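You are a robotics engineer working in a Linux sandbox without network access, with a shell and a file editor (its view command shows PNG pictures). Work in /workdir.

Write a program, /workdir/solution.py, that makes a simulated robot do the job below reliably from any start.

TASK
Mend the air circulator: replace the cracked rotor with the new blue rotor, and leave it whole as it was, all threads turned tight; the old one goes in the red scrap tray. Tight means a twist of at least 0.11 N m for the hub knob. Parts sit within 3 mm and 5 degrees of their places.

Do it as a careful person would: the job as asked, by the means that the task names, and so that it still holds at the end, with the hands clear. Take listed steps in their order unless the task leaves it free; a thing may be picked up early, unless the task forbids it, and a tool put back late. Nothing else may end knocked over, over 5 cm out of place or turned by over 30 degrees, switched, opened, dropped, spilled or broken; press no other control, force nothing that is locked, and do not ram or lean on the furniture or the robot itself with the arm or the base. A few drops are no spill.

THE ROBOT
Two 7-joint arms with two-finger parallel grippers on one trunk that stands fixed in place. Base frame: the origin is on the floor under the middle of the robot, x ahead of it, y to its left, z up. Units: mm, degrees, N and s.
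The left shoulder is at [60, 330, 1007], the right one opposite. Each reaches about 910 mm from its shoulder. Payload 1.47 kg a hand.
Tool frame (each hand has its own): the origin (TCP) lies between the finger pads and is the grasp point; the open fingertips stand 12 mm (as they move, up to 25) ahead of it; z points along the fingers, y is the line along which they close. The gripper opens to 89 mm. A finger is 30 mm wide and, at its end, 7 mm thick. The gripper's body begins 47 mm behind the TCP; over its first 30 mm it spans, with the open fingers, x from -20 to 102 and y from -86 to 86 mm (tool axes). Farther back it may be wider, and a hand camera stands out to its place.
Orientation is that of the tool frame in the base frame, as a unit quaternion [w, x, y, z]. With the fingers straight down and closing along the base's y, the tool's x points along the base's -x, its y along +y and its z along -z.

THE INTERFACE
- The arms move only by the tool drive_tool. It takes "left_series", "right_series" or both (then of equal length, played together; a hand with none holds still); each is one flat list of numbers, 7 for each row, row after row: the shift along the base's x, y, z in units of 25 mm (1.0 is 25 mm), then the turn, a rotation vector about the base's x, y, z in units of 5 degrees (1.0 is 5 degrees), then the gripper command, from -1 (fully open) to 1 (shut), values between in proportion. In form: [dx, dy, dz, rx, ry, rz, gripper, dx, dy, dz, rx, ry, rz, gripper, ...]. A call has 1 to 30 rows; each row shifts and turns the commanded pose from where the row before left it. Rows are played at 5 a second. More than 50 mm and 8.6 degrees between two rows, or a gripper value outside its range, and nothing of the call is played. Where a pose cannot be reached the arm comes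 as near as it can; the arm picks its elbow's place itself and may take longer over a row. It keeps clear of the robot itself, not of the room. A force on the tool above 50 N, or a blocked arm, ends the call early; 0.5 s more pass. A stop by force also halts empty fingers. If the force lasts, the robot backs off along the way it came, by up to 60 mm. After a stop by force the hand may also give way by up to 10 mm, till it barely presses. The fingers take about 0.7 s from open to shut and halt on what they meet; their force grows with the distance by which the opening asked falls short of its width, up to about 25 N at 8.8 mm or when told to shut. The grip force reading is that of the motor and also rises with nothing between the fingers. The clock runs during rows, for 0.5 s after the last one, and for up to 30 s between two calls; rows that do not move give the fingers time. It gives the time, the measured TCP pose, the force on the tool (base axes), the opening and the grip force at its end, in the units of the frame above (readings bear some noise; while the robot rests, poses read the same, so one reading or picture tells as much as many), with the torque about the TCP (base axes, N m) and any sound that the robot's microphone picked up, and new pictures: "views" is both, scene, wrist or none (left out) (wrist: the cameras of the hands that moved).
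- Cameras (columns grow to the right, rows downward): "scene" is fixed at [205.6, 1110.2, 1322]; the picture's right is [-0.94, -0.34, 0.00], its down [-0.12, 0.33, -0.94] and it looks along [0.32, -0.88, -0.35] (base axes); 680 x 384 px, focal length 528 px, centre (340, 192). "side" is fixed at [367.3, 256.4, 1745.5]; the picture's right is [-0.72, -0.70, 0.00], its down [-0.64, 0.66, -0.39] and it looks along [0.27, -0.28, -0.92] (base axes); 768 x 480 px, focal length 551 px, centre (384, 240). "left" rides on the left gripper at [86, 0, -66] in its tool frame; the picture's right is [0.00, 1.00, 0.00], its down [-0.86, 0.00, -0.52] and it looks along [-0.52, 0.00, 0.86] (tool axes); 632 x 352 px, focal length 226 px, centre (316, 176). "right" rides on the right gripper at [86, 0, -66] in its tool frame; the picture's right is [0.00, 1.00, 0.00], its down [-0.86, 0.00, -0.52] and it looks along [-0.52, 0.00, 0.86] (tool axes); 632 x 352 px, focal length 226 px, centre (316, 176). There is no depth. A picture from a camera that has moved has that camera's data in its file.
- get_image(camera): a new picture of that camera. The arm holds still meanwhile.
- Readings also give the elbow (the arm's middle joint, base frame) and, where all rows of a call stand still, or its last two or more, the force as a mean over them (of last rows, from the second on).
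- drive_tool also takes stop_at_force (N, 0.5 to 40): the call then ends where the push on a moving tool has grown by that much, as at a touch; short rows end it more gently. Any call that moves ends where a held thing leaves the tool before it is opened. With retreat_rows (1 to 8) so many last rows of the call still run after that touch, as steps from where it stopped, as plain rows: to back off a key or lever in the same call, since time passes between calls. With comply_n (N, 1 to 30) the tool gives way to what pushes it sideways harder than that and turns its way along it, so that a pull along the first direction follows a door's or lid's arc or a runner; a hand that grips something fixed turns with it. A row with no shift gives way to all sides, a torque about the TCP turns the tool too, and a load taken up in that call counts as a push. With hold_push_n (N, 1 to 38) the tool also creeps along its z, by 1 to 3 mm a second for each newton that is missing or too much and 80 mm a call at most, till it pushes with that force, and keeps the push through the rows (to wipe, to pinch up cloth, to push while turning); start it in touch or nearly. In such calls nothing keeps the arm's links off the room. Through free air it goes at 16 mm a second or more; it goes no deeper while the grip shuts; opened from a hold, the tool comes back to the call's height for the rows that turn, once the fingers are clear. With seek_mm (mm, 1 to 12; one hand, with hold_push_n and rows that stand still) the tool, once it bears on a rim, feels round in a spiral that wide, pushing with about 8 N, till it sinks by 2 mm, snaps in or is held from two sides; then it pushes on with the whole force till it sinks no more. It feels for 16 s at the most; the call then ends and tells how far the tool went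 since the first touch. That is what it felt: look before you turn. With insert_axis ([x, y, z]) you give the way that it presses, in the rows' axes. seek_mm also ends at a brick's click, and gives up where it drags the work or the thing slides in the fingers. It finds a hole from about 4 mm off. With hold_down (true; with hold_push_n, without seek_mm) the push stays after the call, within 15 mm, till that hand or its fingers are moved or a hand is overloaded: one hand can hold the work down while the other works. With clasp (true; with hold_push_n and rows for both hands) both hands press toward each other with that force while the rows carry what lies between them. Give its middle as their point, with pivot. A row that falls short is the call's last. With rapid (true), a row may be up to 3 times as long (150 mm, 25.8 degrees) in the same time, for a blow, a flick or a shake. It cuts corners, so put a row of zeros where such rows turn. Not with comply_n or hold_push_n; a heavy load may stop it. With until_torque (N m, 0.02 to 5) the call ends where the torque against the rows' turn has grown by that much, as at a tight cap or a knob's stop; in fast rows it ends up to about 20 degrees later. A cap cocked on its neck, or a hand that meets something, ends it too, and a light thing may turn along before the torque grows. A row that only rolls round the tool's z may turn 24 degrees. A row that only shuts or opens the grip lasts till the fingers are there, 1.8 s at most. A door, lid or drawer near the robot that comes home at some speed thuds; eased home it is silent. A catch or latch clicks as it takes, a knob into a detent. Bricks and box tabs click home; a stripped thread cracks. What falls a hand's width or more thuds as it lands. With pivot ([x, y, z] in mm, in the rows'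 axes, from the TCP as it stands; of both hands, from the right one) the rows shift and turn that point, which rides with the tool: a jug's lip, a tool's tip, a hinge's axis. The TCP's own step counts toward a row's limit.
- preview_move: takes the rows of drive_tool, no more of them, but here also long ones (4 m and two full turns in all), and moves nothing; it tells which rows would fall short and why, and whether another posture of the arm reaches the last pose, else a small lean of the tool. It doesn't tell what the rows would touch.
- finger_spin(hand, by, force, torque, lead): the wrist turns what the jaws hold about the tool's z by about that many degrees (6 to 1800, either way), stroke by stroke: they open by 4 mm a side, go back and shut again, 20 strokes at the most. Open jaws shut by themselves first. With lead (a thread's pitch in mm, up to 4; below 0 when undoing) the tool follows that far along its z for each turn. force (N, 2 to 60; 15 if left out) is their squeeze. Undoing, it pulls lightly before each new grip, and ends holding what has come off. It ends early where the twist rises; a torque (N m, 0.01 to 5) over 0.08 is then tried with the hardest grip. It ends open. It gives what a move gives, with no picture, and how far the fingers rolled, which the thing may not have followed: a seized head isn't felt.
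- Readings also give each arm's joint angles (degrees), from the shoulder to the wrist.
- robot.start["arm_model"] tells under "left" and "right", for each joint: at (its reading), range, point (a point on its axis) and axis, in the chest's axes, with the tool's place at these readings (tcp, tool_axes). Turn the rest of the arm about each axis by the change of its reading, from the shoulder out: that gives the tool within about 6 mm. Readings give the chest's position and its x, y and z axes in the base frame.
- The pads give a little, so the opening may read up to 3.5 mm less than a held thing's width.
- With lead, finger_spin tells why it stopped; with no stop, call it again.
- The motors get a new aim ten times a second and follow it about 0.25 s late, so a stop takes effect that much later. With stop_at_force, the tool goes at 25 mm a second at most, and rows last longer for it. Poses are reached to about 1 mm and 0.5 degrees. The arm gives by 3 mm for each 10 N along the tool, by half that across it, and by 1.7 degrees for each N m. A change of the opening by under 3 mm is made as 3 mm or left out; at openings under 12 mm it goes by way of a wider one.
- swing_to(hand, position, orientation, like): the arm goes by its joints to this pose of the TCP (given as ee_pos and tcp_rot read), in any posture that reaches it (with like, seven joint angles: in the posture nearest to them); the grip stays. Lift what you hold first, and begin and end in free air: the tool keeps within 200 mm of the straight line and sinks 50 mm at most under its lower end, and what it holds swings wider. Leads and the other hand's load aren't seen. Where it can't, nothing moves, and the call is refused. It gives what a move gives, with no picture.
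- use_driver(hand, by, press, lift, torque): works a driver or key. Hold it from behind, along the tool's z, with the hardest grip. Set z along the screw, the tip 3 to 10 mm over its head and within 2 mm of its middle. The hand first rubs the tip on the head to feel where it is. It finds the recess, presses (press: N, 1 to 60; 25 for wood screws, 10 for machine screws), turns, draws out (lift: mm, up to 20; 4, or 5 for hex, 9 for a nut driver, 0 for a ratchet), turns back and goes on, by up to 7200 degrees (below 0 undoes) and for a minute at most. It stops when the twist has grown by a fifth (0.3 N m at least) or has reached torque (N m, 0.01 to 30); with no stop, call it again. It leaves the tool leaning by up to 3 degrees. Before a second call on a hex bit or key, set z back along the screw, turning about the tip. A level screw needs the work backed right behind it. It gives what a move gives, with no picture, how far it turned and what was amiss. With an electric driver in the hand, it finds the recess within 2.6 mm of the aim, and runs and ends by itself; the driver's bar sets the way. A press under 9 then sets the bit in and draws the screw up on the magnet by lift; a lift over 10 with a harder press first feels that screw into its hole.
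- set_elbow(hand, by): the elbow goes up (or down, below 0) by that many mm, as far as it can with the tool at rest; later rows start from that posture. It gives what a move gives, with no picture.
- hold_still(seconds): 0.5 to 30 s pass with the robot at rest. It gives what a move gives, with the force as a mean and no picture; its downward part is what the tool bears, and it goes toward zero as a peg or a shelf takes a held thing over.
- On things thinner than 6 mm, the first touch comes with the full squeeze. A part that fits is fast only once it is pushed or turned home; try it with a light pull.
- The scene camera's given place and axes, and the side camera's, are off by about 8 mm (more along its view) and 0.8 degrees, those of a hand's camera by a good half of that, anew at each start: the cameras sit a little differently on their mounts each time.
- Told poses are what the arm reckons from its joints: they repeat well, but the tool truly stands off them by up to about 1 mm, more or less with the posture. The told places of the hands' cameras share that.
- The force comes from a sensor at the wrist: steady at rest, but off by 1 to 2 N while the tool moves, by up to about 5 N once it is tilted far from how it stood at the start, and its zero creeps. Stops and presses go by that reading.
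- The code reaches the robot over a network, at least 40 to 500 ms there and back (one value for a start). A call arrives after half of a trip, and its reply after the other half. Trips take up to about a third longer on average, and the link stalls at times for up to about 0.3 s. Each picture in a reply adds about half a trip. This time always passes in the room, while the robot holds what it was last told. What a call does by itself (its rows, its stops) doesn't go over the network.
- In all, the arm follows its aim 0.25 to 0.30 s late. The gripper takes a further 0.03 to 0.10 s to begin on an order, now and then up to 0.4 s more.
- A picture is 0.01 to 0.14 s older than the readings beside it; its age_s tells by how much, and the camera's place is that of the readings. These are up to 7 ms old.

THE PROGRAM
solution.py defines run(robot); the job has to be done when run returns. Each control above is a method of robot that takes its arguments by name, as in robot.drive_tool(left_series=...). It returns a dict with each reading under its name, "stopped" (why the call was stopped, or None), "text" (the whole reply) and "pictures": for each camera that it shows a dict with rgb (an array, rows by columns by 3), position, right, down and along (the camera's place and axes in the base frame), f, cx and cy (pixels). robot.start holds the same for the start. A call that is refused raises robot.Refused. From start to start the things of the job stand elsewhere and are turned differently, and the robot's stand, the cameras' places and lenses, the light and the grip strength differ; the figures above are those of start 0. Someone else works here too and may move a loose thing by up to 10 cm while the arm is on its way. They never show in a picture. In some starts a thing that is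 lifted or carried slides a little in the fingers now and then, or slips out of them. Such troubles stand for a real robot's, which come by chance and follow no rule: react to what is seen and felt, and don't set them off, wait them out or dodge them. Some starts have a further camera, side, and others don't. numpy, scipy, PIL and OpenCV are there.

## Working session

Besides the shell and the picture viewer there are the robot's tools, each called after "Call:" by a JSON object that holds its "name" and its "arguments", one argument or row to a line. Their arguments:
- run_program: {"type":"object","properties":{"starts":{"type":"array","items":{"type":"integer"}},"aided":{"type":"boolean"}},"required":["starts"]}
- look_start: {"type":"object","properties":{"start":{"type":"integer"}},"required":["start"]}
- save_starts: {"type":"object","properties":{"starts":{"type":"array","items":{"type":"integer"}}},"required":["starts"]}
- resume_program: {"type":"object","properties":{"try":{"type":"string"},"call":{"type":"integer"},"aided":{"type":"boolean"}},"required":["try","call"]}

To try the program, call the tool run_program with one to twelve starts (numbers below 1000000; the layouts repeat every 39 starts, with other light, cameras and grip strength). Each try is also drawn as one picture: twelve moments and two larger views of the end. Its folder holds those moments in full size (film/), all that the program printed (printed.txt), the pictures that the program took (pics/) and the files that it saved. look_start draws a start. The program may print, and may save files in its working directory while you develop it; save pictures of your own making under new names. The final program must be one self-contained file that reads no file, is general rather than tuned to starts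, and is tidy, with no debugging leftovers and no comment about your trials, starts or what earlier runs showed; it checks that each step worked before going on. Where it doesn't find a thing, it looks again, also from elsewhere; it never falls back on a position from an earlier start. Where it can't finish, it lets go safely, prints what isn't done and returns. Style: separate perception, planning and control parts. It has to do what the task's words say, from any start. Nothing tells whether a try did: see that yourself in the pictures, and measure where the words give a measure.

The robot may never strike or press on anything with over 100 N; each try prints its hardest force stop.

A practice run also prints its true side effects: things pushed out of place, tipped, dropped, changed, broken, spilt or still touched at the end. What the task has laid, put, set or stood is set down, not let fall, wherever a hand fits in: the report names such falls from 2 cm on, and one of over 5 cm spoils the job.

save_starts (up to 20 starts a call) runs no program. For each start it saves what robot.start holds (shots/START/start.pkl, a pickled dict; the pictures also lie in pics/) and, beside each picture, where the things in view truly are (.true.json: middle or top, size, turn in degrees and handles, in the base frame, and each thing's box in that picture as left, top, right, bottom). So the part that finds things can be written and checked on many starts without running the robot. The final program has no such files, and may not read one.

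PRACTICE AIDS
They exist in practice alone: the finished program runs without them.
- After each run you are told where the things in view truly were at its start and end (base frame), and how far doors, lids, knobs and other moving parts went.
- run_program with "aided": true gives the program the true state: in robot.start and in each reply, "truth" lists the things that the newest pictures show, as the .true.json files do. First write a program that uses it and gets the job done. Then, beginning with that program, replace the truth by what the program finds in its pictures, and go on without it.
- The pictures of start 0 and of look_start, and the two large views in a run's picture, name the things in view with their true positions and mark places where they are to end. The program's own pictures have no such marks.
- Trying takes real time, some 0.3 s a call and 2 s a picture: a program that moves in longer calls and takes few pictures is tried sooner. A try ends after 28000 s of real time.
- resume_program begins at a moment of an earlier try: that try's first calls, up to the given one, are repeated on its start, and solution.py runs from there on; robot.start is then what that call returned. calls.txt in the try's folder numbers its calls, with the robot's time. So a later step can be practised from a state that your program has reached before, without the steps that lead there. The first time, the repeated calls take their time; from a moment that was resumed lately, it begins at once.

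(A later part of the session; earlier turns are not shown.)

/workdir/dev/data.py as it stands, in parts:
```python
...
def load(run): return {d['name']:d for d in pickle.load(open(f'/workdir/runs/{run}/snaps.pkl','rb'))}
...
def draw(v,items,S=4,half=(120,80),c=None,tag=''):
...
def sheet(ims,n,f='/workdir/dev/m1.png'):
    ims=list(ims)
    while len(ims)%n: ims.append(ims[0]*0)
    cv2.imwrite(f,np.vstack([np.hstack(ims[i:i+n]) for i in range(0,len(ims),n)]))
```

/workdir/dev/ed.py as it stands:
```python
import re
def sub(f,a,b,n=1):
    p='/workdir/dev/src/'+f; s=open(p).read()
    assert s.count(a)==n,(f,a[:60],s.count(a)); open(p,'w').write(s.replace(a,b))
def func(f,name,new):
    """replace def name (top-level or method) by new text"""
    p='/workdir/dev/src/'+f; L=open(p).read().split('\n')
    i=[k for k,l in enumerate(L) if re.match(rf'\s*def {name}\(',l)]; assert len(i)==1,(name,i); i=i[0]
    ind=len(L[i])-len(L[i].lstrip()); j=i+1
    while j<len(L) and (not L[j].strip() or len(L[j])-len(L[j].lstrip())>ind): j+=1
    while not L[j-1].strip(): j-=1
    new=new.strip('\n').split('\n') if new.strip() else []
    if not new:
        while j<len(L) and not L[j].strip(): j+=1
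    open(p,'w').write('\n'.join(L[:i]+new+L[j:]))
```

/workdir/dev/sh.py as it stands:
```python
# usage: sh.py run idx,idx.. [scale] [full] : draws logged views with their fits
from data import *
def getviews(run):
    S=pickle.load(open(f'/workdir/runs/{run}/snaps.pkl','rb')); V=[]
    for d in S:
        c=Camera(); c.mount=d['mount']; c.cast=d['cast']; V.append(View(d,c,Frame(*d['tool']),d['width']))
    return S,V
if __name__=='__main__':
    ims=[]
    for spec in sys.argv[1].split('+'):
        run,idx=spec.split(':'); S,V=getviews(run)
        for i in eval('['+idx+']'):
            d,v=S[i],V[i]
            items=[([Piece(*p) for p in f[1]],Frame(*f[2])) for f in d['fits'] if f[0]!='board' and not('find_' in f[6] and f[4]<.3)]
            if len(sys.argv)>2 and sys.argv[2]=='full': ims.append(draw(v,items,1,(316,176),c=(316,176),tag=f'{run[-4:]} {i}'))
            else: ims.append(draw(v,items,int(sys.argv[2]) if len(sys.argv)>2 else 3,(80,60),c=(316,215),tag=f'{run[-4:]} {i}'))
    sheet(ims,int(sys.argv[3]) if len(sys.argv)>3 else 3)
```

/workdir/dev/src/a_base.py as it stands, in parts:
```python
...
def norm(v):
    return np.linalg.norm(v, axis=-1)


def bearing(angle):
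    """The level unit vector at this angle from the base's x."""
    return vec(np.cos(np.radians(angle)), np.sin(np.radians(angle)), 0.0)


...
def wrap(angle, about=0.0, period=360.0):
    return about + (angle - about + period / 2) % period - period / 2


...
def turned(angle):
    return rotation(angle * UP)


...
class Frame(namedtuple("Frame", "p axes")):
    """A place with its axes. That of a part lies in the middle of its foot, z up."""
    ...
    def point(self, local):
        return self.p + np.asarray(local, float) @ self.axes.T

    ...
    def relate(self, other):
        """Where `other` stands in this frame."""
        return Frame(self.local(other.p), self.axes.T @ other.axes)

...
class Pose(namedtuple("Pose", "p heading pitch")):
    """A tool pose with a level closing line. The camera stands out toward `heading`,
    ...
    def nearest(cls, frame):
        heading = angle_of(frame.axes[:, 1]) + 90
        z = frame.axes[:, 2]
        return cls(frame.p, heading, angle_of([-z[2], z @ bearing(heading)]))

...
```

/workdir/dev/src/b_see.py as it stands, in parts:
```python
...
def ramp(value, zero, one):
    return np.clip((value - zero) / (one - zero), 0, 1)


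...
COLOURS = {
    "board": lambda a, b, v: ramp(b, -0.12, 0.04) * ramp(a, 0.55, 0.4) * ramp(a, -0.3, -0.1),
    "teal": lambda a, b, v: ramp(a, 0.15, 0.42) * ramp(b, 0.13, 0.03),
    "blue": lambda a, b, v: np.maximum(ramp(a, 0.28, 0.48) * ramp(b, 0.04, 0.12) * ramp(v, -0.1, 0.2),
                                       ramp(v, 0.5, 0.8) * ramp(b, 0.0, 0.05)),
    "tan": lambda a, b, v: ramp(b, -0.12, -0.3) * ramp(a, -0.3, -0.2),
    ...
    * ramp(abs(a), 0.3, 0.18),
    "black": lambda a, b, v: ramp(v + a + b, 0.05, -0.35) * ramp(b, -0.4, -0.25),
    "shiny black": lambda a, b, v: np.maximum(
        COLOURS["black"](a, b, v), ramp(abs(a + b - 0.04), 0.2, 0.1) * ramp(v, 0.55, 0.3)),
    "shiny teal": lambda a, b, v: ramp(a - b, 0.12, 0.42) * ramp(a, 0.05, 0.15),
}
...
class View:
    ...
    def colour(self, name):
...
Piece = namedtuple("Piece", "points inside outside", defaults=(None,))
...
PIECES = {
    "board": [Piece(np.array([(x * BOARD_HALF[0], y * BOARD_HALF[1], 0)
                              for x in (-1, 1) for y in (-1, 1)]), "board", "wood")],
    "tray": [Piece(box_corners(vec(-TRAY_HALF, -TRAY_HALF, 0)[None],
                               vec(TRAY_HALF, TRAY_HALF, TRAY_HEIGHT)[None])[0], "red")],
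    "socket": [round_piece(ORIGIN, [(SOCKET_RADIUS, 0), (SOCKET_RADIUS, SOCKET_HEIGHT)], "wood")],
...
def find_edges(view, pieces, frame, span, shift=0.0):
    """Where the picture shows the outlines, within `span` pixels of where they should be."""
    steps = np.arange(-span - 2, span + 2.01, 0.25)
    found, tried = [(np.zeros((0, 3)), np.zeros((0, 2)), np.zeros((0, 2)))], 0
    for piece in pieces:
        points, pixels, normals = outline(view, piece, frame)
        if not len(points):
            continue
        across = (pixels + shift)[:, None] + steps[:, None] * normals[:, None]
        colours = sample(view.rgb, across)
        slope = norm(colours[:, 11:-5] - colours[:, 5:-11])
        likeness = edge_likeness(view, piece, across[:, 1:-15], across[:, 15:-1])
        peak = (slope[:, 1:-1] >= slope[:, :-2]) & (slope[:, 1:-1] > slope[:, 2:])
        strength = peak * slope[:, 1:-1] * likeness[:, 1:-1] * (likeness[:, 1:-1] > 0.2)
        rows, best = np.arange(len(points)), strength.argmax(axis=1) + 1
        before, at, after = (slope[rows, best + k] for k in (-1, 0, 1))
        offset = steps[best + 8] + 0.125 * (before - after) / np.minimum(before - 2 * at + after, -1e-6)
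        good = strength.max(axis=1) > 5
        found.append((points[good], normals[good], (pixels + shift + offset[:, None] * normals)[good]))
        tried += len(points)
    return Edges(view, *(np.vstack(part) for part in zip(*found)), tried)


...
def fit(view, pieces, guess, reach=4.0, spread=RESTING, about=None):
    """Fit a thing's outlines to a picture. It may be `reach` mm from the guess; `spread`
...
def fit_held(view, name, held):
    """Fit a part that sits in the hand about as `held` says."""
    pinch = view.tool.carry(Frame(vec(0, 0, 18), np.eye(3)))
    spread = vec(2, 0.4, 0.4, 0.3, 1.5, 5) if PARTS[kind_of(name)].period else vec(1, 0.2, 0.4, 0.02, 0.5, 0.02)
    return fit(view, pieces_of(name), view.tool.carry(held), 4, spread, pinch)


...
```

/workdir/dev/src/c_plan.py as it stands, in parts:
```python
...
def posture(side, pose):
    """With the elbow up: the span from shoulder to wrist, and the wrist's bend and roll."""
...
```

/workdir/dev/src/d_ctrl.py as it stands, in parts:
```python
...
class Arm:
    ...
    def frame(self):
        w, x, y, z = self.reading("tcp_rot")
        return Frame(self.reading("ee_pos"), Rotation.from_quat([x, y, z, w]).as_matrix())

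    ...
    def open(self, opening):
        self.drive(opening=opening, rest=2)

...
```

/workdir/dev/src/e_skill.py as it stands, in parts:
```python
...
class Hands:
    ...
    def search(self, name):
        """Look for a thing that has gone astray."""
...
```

View /workdir/dev/m2.png

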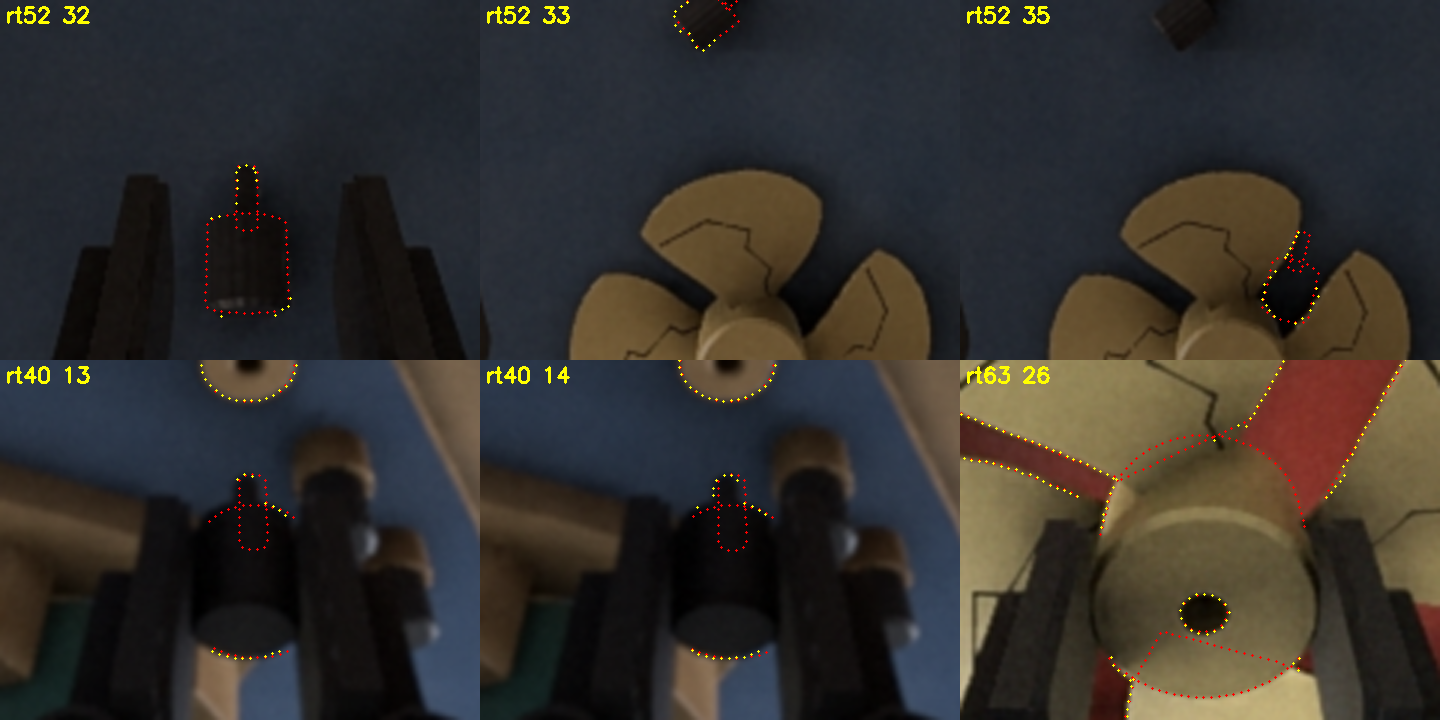

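View /workdir/dev/m1.png

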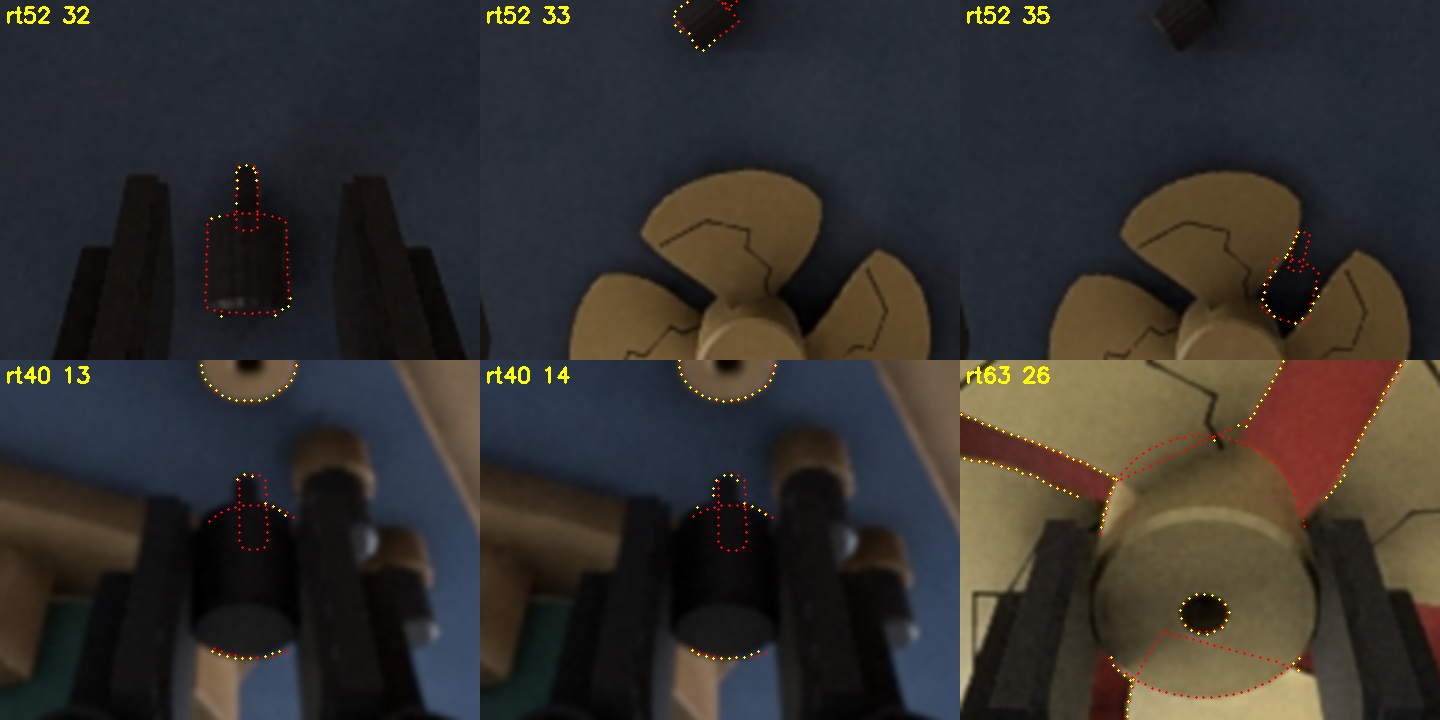

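```bash
cd /workdir/dev; export OMP_NUM_THREADS=1; cat > t15.py <<'E'
from sh import *
c=np.array([pickle.load(open(f,'rb'))['chest position'] for f in glob.glob('/workdir/shots/*/start.pkl')]); print(c.min(0),c.max(0))
import re
for f in sorted(glob.glob('/workdir/runs/02[578]*/log.txt')):
    n=0
    for l in open(f):
        if 'out of reach' in l and n<3:
            m=re.search(r'^ *\S+ (.) (\S+) .*?\[([-\d., ]+)\] \[([-\d., ]+)\] F',l); n+=1
            p=vec(*eval(m[3])); h,pi=eval(m[4]); side={'r':'right','l':'left'}[m[1]]
            print(f[14:25],m[2][6:],p,h,pi,np.round(posture(side,Pose(p,h,pi))),l.split('can: ')[1][:50].strip())
E
python t15.py; grep -A14 -m1 "== take out" ../runs/028_start44/log.txt | cut -c1-150; grep -A12 "^  8[0-9].. !!!!" ../runs/028_start44/log.txt | tail -9| cut -c1-150
```

```text
[  -0.2   -0.2 1006.8] [   0.2    0.1 1007.3]
025_start46 move<travel<arrive [247.6 283.3 969.7] -9.0 36.0 [589.  78. 104.] row 20 (row 20: the arm would meet the other arm;
025_start46 move<travel<arrive [247.5 283.2 970. ] -9.0 36.0 [589.  78. 104.] row 1 (row 1: the arm would meet the other arm; sh
025_start46 move<travel<arrive [247.5 283.2 970. ] -9.0 36.0 [589.  78. 104.] row 1 (row 1: the arm would meet the other arm; sh
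027_start46 move<travel<arrive [ 389.4 -174.5  951.3] 266.0 -0.0 [346.  60. 119.] row 6 (row 6: joint 2, 7 at its end (1 is at the s
027_start46 move<travel<park [ 294.1 -454.5 1205.6] 239.0 -13.0 [481. 108.  84.] row 14 (row 14: the arm would meet the robot's bod
027_start63 move<travel<arrive [ 580.  -100.   955.5] 239.0 0.0 [530.  67. 145.] row 4 (row 4: joint 7 at its end (1 is at the shou
027_start63 move<travel<arrive [ 579.7 -100.5  953.7] 240.0 0.0 [529.  67. 144.] row 1 (row 1: joint 7 at its end (1 is at the shou
027_start63 move<travel<arrive [ 579.9 -102.3  964.9] 239.0 0.0 [533.  68. 145.] row 1 (row 1: joint 7 at its end (1 is at the shou
028_start44 move<travel<grasp [ 643.4 -118.6  989.1] 5.0 -14.0 [650. 113.  14.] row 17 (row 17: the arm is stretched; short by 4.0
028_start44 move<travel<grasp [ 640.1 -117.8  985.9] 9.0 -14.0 [647. 109.  11.] row 1 (row 1: the arm is stretched; short by 3.0 m
028_start44 move<travel<grasp [ 640.1 -116.8  985.4] 11.0 -14.0 [648. 110.   9.] row 1 (row 1: the arm is stretched; short by 4.0 m
  39.3 ===== take out the pegs
  54.2 r drive<move<travel<grasp  [643.4, -118.6, 989.1] [5.0, -14.0] F [0.0, -0.0, 0.0] w 30.8 ['right hand out of reach, approached as far as the ar
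  55.6 r drive<move<travel<grasp  [643.3, -118.8, 989.4] [5.0, -14.0] F [0.0, -0.0, 0.0] w 30.8 
  56.9 r drive<move<travel<grasp  [640.1, -117.8, 985.9] [9.0, -14.0] F [0.0, 0.0, 0.0] w 30.8 ['right hand out of reach, approached as far as the arm
  58.1 r drive<move<travel<grasp  [640.1, -116.8, 985.4] [11.0, -14.0] F [0.0, -0.0, 0.0] w 30.8 ['right hand out of reach, approached as far as the a
  58.1 !!!!! the right arm does not get to its pose
  61.4 r drive<move<travel<grasp  [638.4, -116.8, 984.7] [12.0, -15.0] F [-1.0, 0.0, 0.0] w 30.8 ['right hand out of reach, approached as far as the a
  62.7 r drive<move<travel<grasp  [637.9, -115.5, 983.7] [13.0, -15.0] F [0.0, 0.0, 0.0] w 30.8 ['right hand out of reach, approached as far as the ar
  64.3 r drive<move<travel<grasp  [636.5, -115.6, 981.9] [15.0, -15.0] F [0.0, 0.0, -0.0] w 30.8 ['right hand out of reach, approached as far as the a
  64.3 !!!!! the right arm does not get to its pose
  67.5 r drive<move<travel<grasp  [635.6, -115.1, 981.4] [17.0, -15.0] F [0.0, 0.0, 0.0] w 30.8 ['right hand out of reach, approached as far as the ar
  68.8 r drive<move<travel<grasp  [634.7, -114.3, 980.2] [19.0, -16.0] F [1.0, -0.0, 0.0] w 30.8 ['right hand out of reach, approached as far as the a
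  70.0 r drive<move<travel<grasp  [632.6, -113.1, 978.0] [21.0, -16.0] F [0.0, -0.0, 0.0] w 30.8 ['right hand out of reach, approached as far as the a
  70.0 !!!!! the right arm does not get to its pose
  73.3 r drive<move<travel<grasp  [632.1, -112.8, 977.6] [22.0, -16.0] F [0.0, 0.0, 0.0] w 30.8 ['right hand out of reach, approached as far as the ar
  92.7 r drive<grasp<take<take_peg {'stop_at_force': 8} [633.9, -67.0, 904.3] [104.0, -30.0] F [0.0, -0.0, 0.0] w 30.8 
  92.7 LOOK 8 grasp<take<take_peg
  92.7    fit fan see<grasp 0.44/143 moved [0.2, -0.6, -0.0] 0.0 err [0.8, 0.5, -0.4] yaw 0.0 tilt 0.0/0
  95.3 r drive<move<grasp<take  [633.9, -66.8, 904.6] [104.0, -30.0] F [0.0, -0.0, 1.0] w 30.8 
  97.5 r drive<grasp<take<take_peg {'stop_at_force': 5} [634.3, -67.9, 883.8] [104.0, -30.0] F [-0.0, -0.0, 0.0] w 30.8 
  99.1 r drive<shut<grasp<take  [633.5, -67.9, 883.8] [104.0, -30.0] F [-2.0, -1.0, 0.0] w 18.8 
 101.2 r drive<lift<take<take_peg {'stop_at_force': 16} [634.7, -67.9, 905.6] [104.0, -30.0] F [0.0, -0.0, -0.0] w 18.8 ['heard: pop']
 103.0 r drive<back_out<travel<arrive  [634.0, -67.1, 966.4] [104.0, -30.0] F [0.0, 0.0, 0.0] w 18.8 
 110.1 r drive<move<travel<arrive  [552.4, -297.4, 966.9] [-75.0, -30.0] F [0.0, -0.0, -0.0] w 18.8 
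```

```bash
cd /workdir/dev; export OMP_NUM_THREADS=1; cat > t15.py <<'E'
from sh import *
ims=[]
for run,i,c in (('028_start52',32,(318,240)),('028_start52',35,(316,160)),('028_start52',35,(348,250)),('028_start46',None,None)):
    S,V=getviews(run)
    if i is None: i=[k for k,d in enumerate(S) if any(f[0]=='peg' and Frame(*f[2]).tilt>45 and 'see<' in f[6] for f in d['fits'])][0]; c=(318,240)
    v=V[i]; x0,y0=np.subtract(c,[36,36]); cr=lambda m:cv2.resize(m[y0:y0+72,x0:x0+72],None,fx=4,fy=4,interpolation=cv2.INTER_NEAREST)
    g=lambda m:np.dstack([np.clip(cr(m)*255,0,255).astype(np.uint8)]*3)
    v.colour('teal'); a,b,val=v.maps['logs']
    ims+=[cr(np.clip(v.rgb[...,::-1]*3,0,255).astype(np.uint8)),g(v.colour('black')),g(v.colour('shiny black')),g((a+b)*1.5+.3),g(val*.5+.7)]
    print(v.camera.cast,[ (float(v.rgb[y0+36,x0+k,1].round()),float((a+b)[y0+36,x0+k].round(2)),float(val[y0+36,x0+k].round(2))) for k in range(2,72,8)])
sheet(ims,5)
E
python t15.py | sed 's/0000[0-9]*//g; s/9999[0-9]*//g'
```

```text
[-0.08 -0.  ] [(14.0, -0.34, -1.11), (17.0, 0.05, -0.9), (29.0, 0.34, -0.43), (23.0, -0.10, -0.65), (18.0, -0.15, -0.84), (14.0, -0.31, -1.09), (16.0, 0.09, -0.98), (24.0, 0.3, -0.6), (19.0, -0.0, -0.83)]
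[-0.08 -0.  ] [(40.0, 0.34, -0.11), (41.0, 0.33, -0.09), (36.0, 0.31, -0.22), (24.0, -0.10, -0.6), (19.0, -0.21, -0.81), (19.0, 0.23, -0.83), (29.0, 0.3, -0.42), (35.0, 0.36, -0.23), (38.0, 0.3, -0.16)]
[-0.08 -0.  ] [(62.0, -0.68, 0.31), (52.0, -0.75, 0.14), (28.0, -0.87, -0.45), (10.0, -0.15, -1.35), (14.0, 0.21, -1.08), (11.0, 0.00, -1.26), (66.0, -0.6, 0.37), (71.0, -0.6, 0.44), (68.0, -0.70, 0.39)]
[0.03 0.05] [(30.0, -0.01, -0.56), (33.0, 0.21, -0.47), (44.0, 0.36, -0.21), (28.0, -0.02, -0.63), (26.0, -0.09, -0.7), (26.0, -0.07, -0.68), (19.0, 0.0, -0.97), (37.0, 0.37, -0.37), (37.0, -0.03, -0.37)]
```

View /workdir/dev/m1.png

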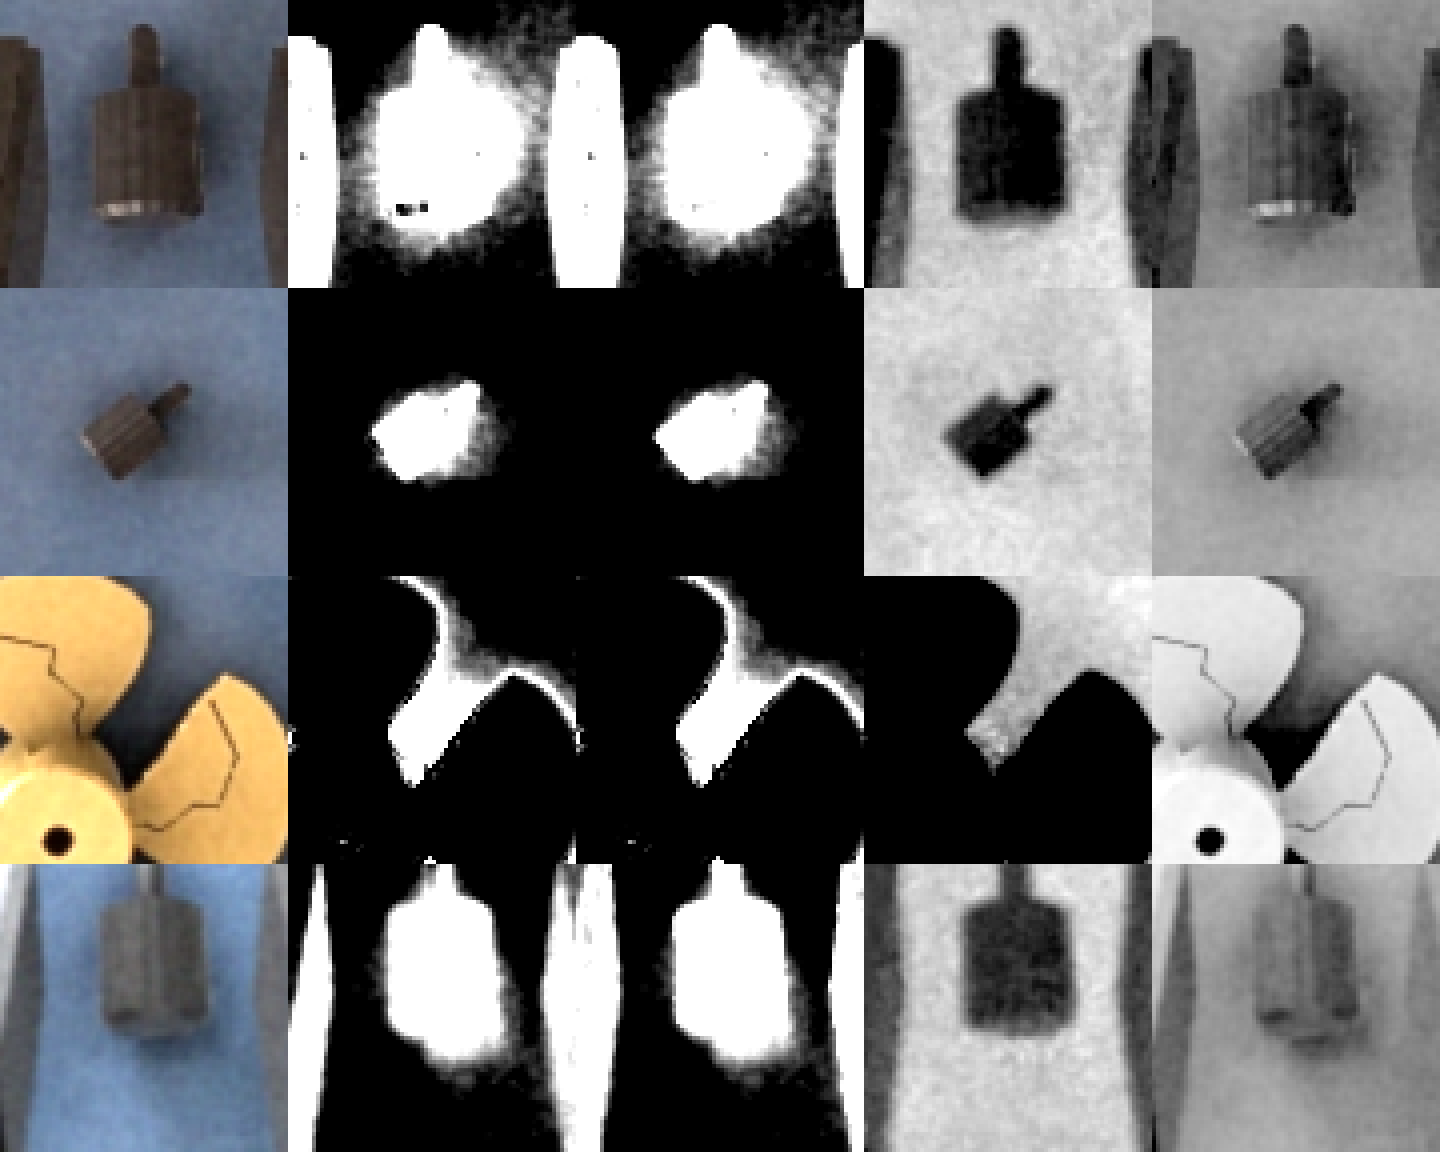

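```bash
cd /workdir/dev; export OMP_NUM_THREADS=1; cat > reg.py <<'E'
# refit logged pictures with the present code
from sh import *
import collections
NAMES={'guard':('wire guard',None),'motor':('circulator motor',None),'fan':('circulator motor',None),'peg':('guard peg',2.5),'knob':('hub knob',11),'new rotor':('new blue rotor',15),'old rotor':('cracked rotor',15)}
def one(run):
    S,V=getviews(run); out=[]
    for i,(d,v) in enumerate(zip(S,V)):
        for f in d['fits']:
            key,c=f[0],f[6]
            if key not in NAMES or 'find_' in c or (KEYS and key not in KEYS): continue
            g=Frame(*f[3]); P=[Piece(*p) for p in f[1]]
            if key=='fan': P=[p._replace(inside=PIECES['peg'][0].inside) if 'black' in p.inside else p for p in P]
            else: P=PIECES[key][:len(P)]
            name='first peg' if key=='peg' else key
            if 'held' in c: r=fit_held(v,name,v.tool.relate(g))
            else:
                if d['load']: pass
                r=fit(v,P,g,2 if key=='peg' and g.tilt<45 else 5)
            tn,h=NAMES[key]; mid=r.frame.point((14,0,65) if key in('fan','motor') else (14,0,28) if key=='guard' else (0,0,h))
            ts=[t for t in d['truth'] if t['name']==tn]
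            if not ts: continue
            t=min(ts,key=lambda t:norm(t['centre']-mid)); e=mid-t['centre']
            cat=key+(' held' if 'held' in c else ' lying' if g.tilt>45 else '')
            if norm(e)<15: out.append((cat,r.share,r.count,e,run[-7:],i))
            if 'held' not in c:
                w=fit(v,P,g._replace(p=g.p+45*bearing(i*67)),5); out.append((cat+' WRONG',w.share,w.count,ORIGIN,run[-7:],i))
    return out
KEYS=sys.argv[2].split(',') if len(sys.argv)>2 else None
if __name__=='__main__':
    from multiprocessing import Pool
    runs=[r.split('/')[-2] for r in sorted(glob.glob(f'/workdir/runs/{sys.argv[1]}*/snaps.pkl'))]
    R=collections.defaultdict(list)
    for o in Pool(2).map(one,runs):
        for x in o: R[x[0]].append(x)
    for k,L in sorted(R.items()):
        s=np.array([x[1] for x in L]); e=np.array([x[3] for x in L]); w=L[s.argmax() if 'WRONG' in k else s.argmin()]
        print(f'{k:16s} n{len(L):3d} share',np.percentile(s,[0,10,50,90,100]).round(2),'' if 'WRONG' in k else f'xy rms {np.sqrt((e[:,:2]**2).sum(1).mean()):.2f} max {norm(e[:,:2]).max():.1f} z {e[:,2].mean():.1f}±{e[:,2].std():.1f}',w[4:],w[2])
E
time python reg.py 028 peg,fan,knob
cat > e.py <<'E'
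from ed import *
sub('b_see.py','''    "black": lambda a, b, v: ramp(v + a + b, 0.05, -0.35) * ramp(b, -0.4, -0.25),
    "shiny black": lambda a, b, v: np.maximum(
        COLOURS["black"](a, b, v), ramp(abs(a + b - 0.04), 0.2, 0.1) * ramp(v, 0.55, 0.3)),
''','''    "black": lambda a, b, v: ramp(a + b, 0.27, 0.1) * ramp(a + b, -0.55, -0.35) * ramp(v, 0.55, 0.3),
''')
sub('b_see.py','"shiny black"','"black"')
sub('b_see.py','good = strength.max(axis=1) > 5','good = strength.max(axis=1) > 1 + 0.045 * colours.mean(axis=(1, 2))')
E
python e.py; python reg.py 028 peg,fan,knob
```

```text
fan              n 92 share [0.28 0.37 0.52 0.65 0.74] xy rms 1.14 max 2.3 z 0.0±0.8 ('start43', 10) 47
fan WRONG        n 92 share [0.   0.02 0.03 0.1  0.31]  ('start46', 8) 95
knob             n 46 share [0.53 0.59 0.69 0.78 0.86] xy rms 1.06 max 2.2 z 0.4±1.0 ('start40', 32) 35
knob WRONG       n122 share [0.   0.   0.05 0.26 0.44]  ('start48', 84) 16
knob held        n 41 share [0.15 0.27 0.43 0.63 0.75] xy rms 1.54 max 3.9 z 1.4±2.0 ('start40', 34) 6
peg              n 23 share [0.5  0.53 0.64 0.79 0.86] xy rms 1.79 max 4.2 z -0.6±0.7 ('start41', 36) 26
peg WRONG        n 23 share [0.   0.   0.08 0.19 0.49]  ('start50', 39) 27
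peg held         n 66 share [0.   0.14 0.31 0.54 0.7 ] xy rms 1.62 max 3.8 z 0.1±1.2 ('start41', 33) 0
peg lying        n  7 share [0.2  0.22 0.43 0.54 0.58] xy rms 1.19 max 1.5 z 0.0±0.9 ('start52', 32) 13
peg lying WRONG  n  7 share [0. 0. 0. 0. 0.]  ('start46', 47) 0
fan              n 92 share [0.3  0.39 0.52 0.65 0.75] xy rms 1.14 max 2.3 z 0.0±0.8 ('start63', 8) 43
fan WRONG        n 92 share [0.01 0.02 0.04 0.09 0.18]  ('start63', 12) 22
knob             n 46 share [0.58 0.64 0.71 0.81 0.88] xy rms 1.05 max 2.3 z 0.4±1.0 ('start48', 31) 35
knob WRONG       n122 share [0.   0.   0.05 0.27 0.44]  ('start48', 84) 16
knob held        n 41 share [0.12 0.31 0.45 0.63 0.75] xy rms 1.54 max 3.9 z 1.3±2.0 ('start40', 34) 5
peg              n 23 share [0.33 0.5  0.59 0.76 0.81] xy rms 1.68 max 3.3 z -0.6±0.7 ('start50', 39) 17
peg WRONG        n 23 share [0.   0.   0.06 0.19 0.5 ]  ('start63', 39) 26
peg held         n 66 share [0.   0.12 0.33 0.5  0.62] xy rms 1.56 max 3.3 z 0.1±1.2 ('start41', 33) 0
peg lying        n  7 share [0.57 0.58 0.6  0.62 0.62] xy rms 1.72 max 2.4 z 0.1±1.0 ('start63', 41) 38
peg lying WRONG  n  7 share [0. 0. 0. 0. 0.]  ('start46', 47) 0
real	0m19.560s
user	0m29.304s
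sys	0m5.101s
```

```bash
cd /workdir/dev; export OMP_NUM_THREADS=1; cat > t15.py <<'E'
from sh import *
from reg import NAMES
ims=[]
for r in sorted(glob.glob('/workdir/runs/028*/snaps.pkl')):
    run=r.split('/')[-2]; S,V=getviews(run); o=run[-2:]
    for i,(d,v) in enumerate(zip(S,V)):
        for f in d['fits']:
            if 'held' not in f[6]: continue
            key=f[0]; g=Frame(*f[3]); tn,h=NAMES[key]; mid=g.point((14,0,28) if key=='guard' else (0,0,h))
            ts=[t for t in d['truth'] if t['name']==tn]
            if not ts: continue
            t=min(ts,key=lambda t:norm(t['centre']-mid)); e=(mid-t['centre'])@turned(Pose.nearest(v.tool).heading)
            yaw=wrap(g.yaw-t['yaw']-90,0,90 if 'rotor' in key else 120) if key in('guard','new rotor','old rotor') else 0
            if norm(e)>2.6 or t['tilt']>1.5 or abs(yaw)>1.5: o+=f' |{i} {key} {e.round(0)} t{t["tilt"]} y{yaw:.0f} p{Pose.nearest(v.tool).pitch:.0f}'
            if key=='peg' and len(ims)<24 and i%2: 
                q=fit_held(v,'first peg',v.tool.relate(g)); ims.append(draw(v,[(PIECES['peg'],q.frame)],3,(40,45),c=(316,220),tag=f'{run[-2:]} {i} {q.share:.2f}'))
    print(o)
sheet(ims,6)
E
python t15.py
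```

```text
40 |16 guard [1. 1. 2.] t0 y0 p8 |29 knob [-1.  1.  3.] t1 y0 p0 |30 knob [0. 1. 7.] t1 y0 p0 |34 knob [0. 1. 4.] t1 y0 p-0 |35 knob [1. 1. 4.] t0 y0 p-1 |39 knob [-1.  1.  3.] t1 y0 p0 |40 knob [2. 0. 7.] t2 y0 p0
41
42 |33 peg [-0. -0. -1.] t2 y0 p15
43 |29 new rotor [ 1. -1.  4.] t0 y-0 p-0 |45 peg [ 0. -0. -1.] t2 y0 p-10
44 |18 knob [0. 1. 2.] t2 y0 p-0 |33 peg [ 0.  0. -1.] t2 y0 p-0 |35 peg [ 0. -0. -1.] t2 y0 p15
46 |33 knob [-1. -0.  5.] t1 y0 p-0 |34 knob [0. 0. 5.] t1 y0 p0 |38 knob [1. 0. 4.] t1 y0 p-0 |39 knob [0. 0. 4.] t1 y0 p-0 |52 peg [0. 1. 2.] t5 y0 p-30 |53 peg [1. 1. 1.] t4 y0 p-30
48
49
50 |40 peg [-2. -0.  0.] t2 y0 p-10 |44 peg [-1. -0. -1.] t2 y0 p-24
51 |18 knob [-0. -0.  3.] t1 y0 p0
52
63 |40 peg [-2.  0. -3.] t1 y0 p-0 |46 peg [-1. -0. -3.] t1 y0 p-17
```

View /workdir/dev/m1.png

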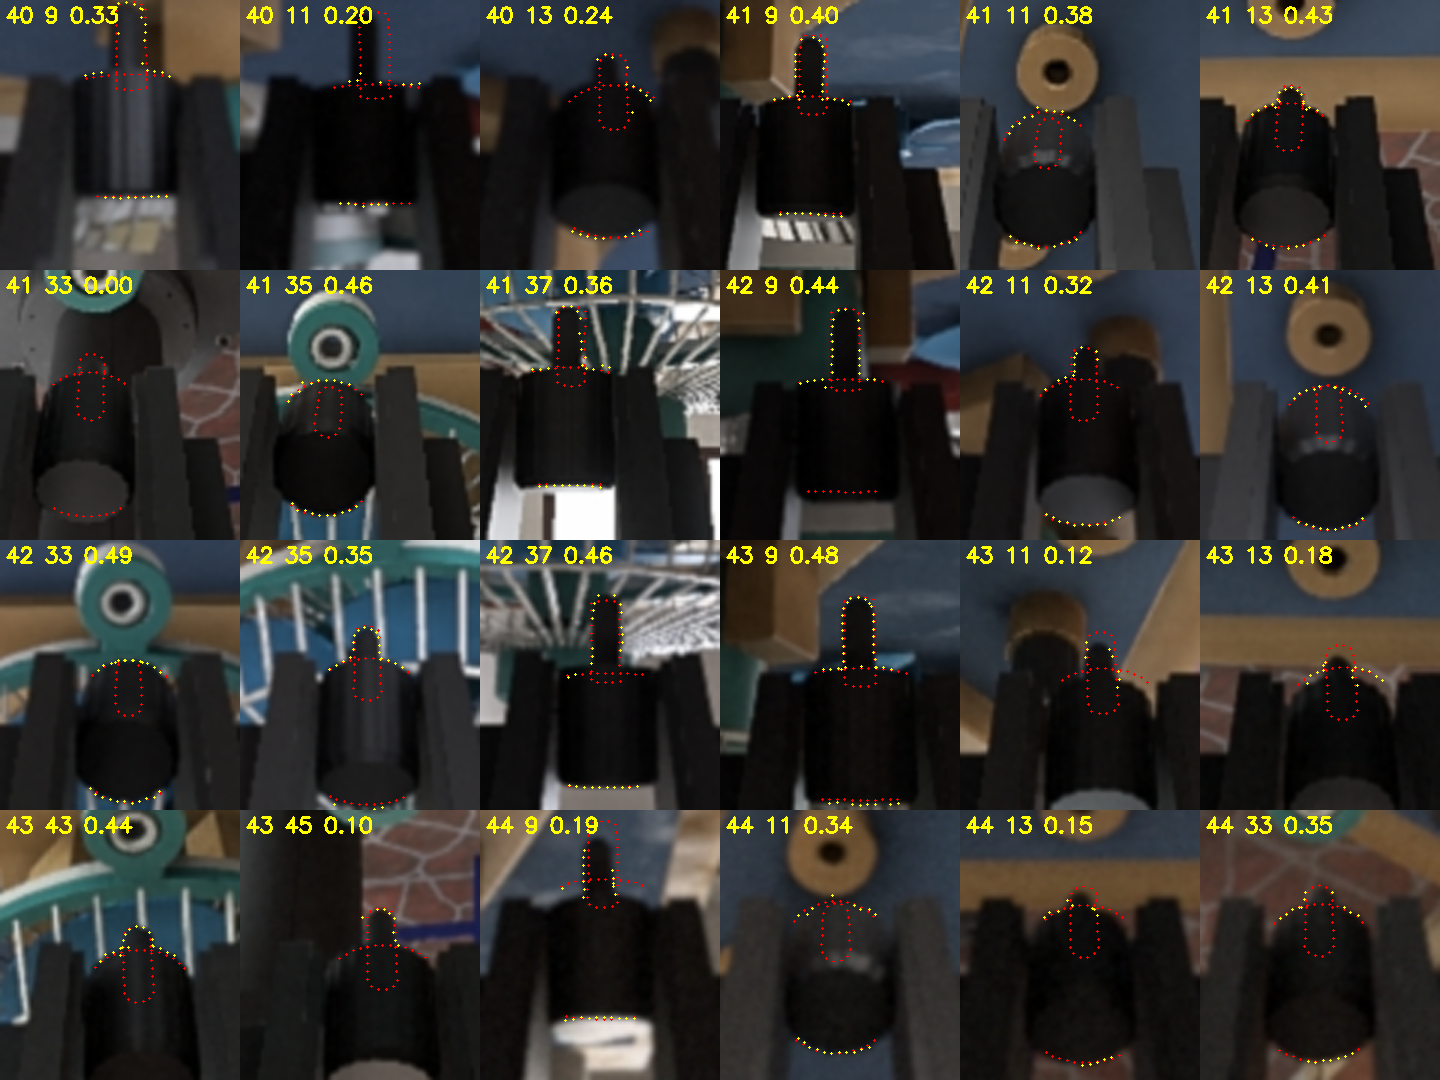

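```bash
cd /workdir/runs; grep -h "fit tray see" 028_*/log.txt | cut -c1-90; grep -A9 "fit tray see" 028_start48/log.txt | cut -c1-150; grep -h "hover<set_down" 028_*/log.txt | grep " l " | cut -c1-100 | head -12; cd ../dev; python sh.py $(for s in 48 50 44 43; do i=$(grep -B2 "fit tray see" ../runs/028_start$s/log.txt | grep -o "LOOK [0-9]*" | head -1 | cut -d' ' -f2); printf "028_start$s:$i+"; done | sed 's/+$//') full 2
```

```text
 879.6    fit tray see<set_down 0.78/83 moved [1.3, -5.1, -0.7] 1.0 
 845.2    fit tray see<set_down 0.75/97 moved [1.1, -2.1, -1.0] 0.3 
 465.9    fit tray see<set_down 0.70/83 moved [-7.0, 2.6, -0.2] 0.4 
 986.6    fit tray see<set_down 0.79/100 moved [1.9, -3.1, -1.4] 0.6 
 461.2    fit tray see<set_down 0.88/96 moved [2.2, -1.3, -1.0] 1.1 
 454.9    fit tray see<set_down 0.37/46 moved [-1.7, -1.5, -0.4] 0.0 
 426.9    fit tray see<set_down 0.56/61 moved [-8.4, -5.4, 0.2] 0.3 
 439.3    fit tray see<set_down 0.88/96 moved [1.3, -3.5, -1.2] 0.1 
 424.8    fit tray see<set_down 0.32/35 moved [0.1, -4.6, -0.7] 0.7 
 447.3    fit tray see<set_down 0.85/95 moved [1.1, -1.6, -0.1] 0.3 
 454.9    fit tray see<set_down 0.37/46 moved [-1.7, -1.5, -0.4] 0.0 
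 456.5 l drive<move<hover<set_down  [717.6, 241.6, 808.8] [-60.0, 14.0] F [-1.0, 1.0, -1.0] w 42.0 
 458.6 l drive<lower<set_down<take_off_rotor {'stop_at_force': 3.0} [717.8, 241.4, 792.5] [-60.0, 14.0] F [-1.0, 1.0, 0.0] w 42.0 ['stopped in row 7 (
 459.9 l drive<open<let_go<set_down  [717.8, 241.4, 792.5] [-60.0, 14.0] F [-1.0, 1.0, -0.0] w 58.1 
 461.1 l drive<move<let_go<set_down  [717.6, 241.5, 819.0] [-60.0, 14.0] F [-1.0, 1.0, -1.0] w 58.1 
 461.1 LOOK 27 set_down<take_off_rotor<st
 461.1    fit old rotor see<set_down 0.73/338 moved [0.3, -0.0, 0.3] 0.3 err [-0.2, 0.2, -0.3] yaw -0.1 tilt 0.0/0
 461.1 ===== fit the new rotor
 463.4 l drive<back_out<travel<park  [717.0, 241.3, 937.7] [-60.0, 14.0] F [-1.0, 1.0, -0.0] w 58.1 
 467.3 l drive<move<travel<park  [379.3, 479.9, 1108.9] [-0.0, 25.0] F [-1.0, 1.0, -0.0] w 58.1 
 881.9 l drive<move<hover<set_down  [768.2, 274.6, 809.3] [-0.0, 14.0] F [0.0, -0.0, -1.0] w 42.0 
 846.8 l drive<move<hover<set_down  [768.5, 223.8, 808.4] [-15.0, 14.0] F [0.0, -1.0, 1.0] w 42.0 
 467.9 l drive<move<hover<set_down  [707.9, 256.3, 809.1] [-60.0, 14.0] F [-0.0, -0.0, -0.0] w 41.5 
 989.3 l drive<move<hover<set_down  [750.2, 221.2, 809.0] [-30.0, 14.0] F [0.0, 0.0, -0.0] w 41.6 
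 463.2 l drive<move<hover<set_down  [453.6, 297.0, 807.8] [-0.0, 0.0] F [0.0, 0.0, -1.0] w 40.9 
 456.5 l drive<move<hover<set_down  [717.6, 241.6, 808.8] [-60.0, 14.0] F [-1.0, 1.0, -1.0] w 42.0 
 428.4 l drive<move<hover<set_down  [715.0, 247.3, 807.3] [-0.0, 8.0] F [-0.0, 0.0, -1.0] w 41.5 
 440.9 l drive<move<hover<set_down  [660.5, 318.9, 805.7] [-1.0, 1.0] F [0.0, -1.0, -0.0] w 41.1 
 448.8 l drive<move<hover<set_down  [701.8, 326.0, 805.8] [0.0, 8.0] F [0.0, 0.0, -2.0] w 41.6 
```

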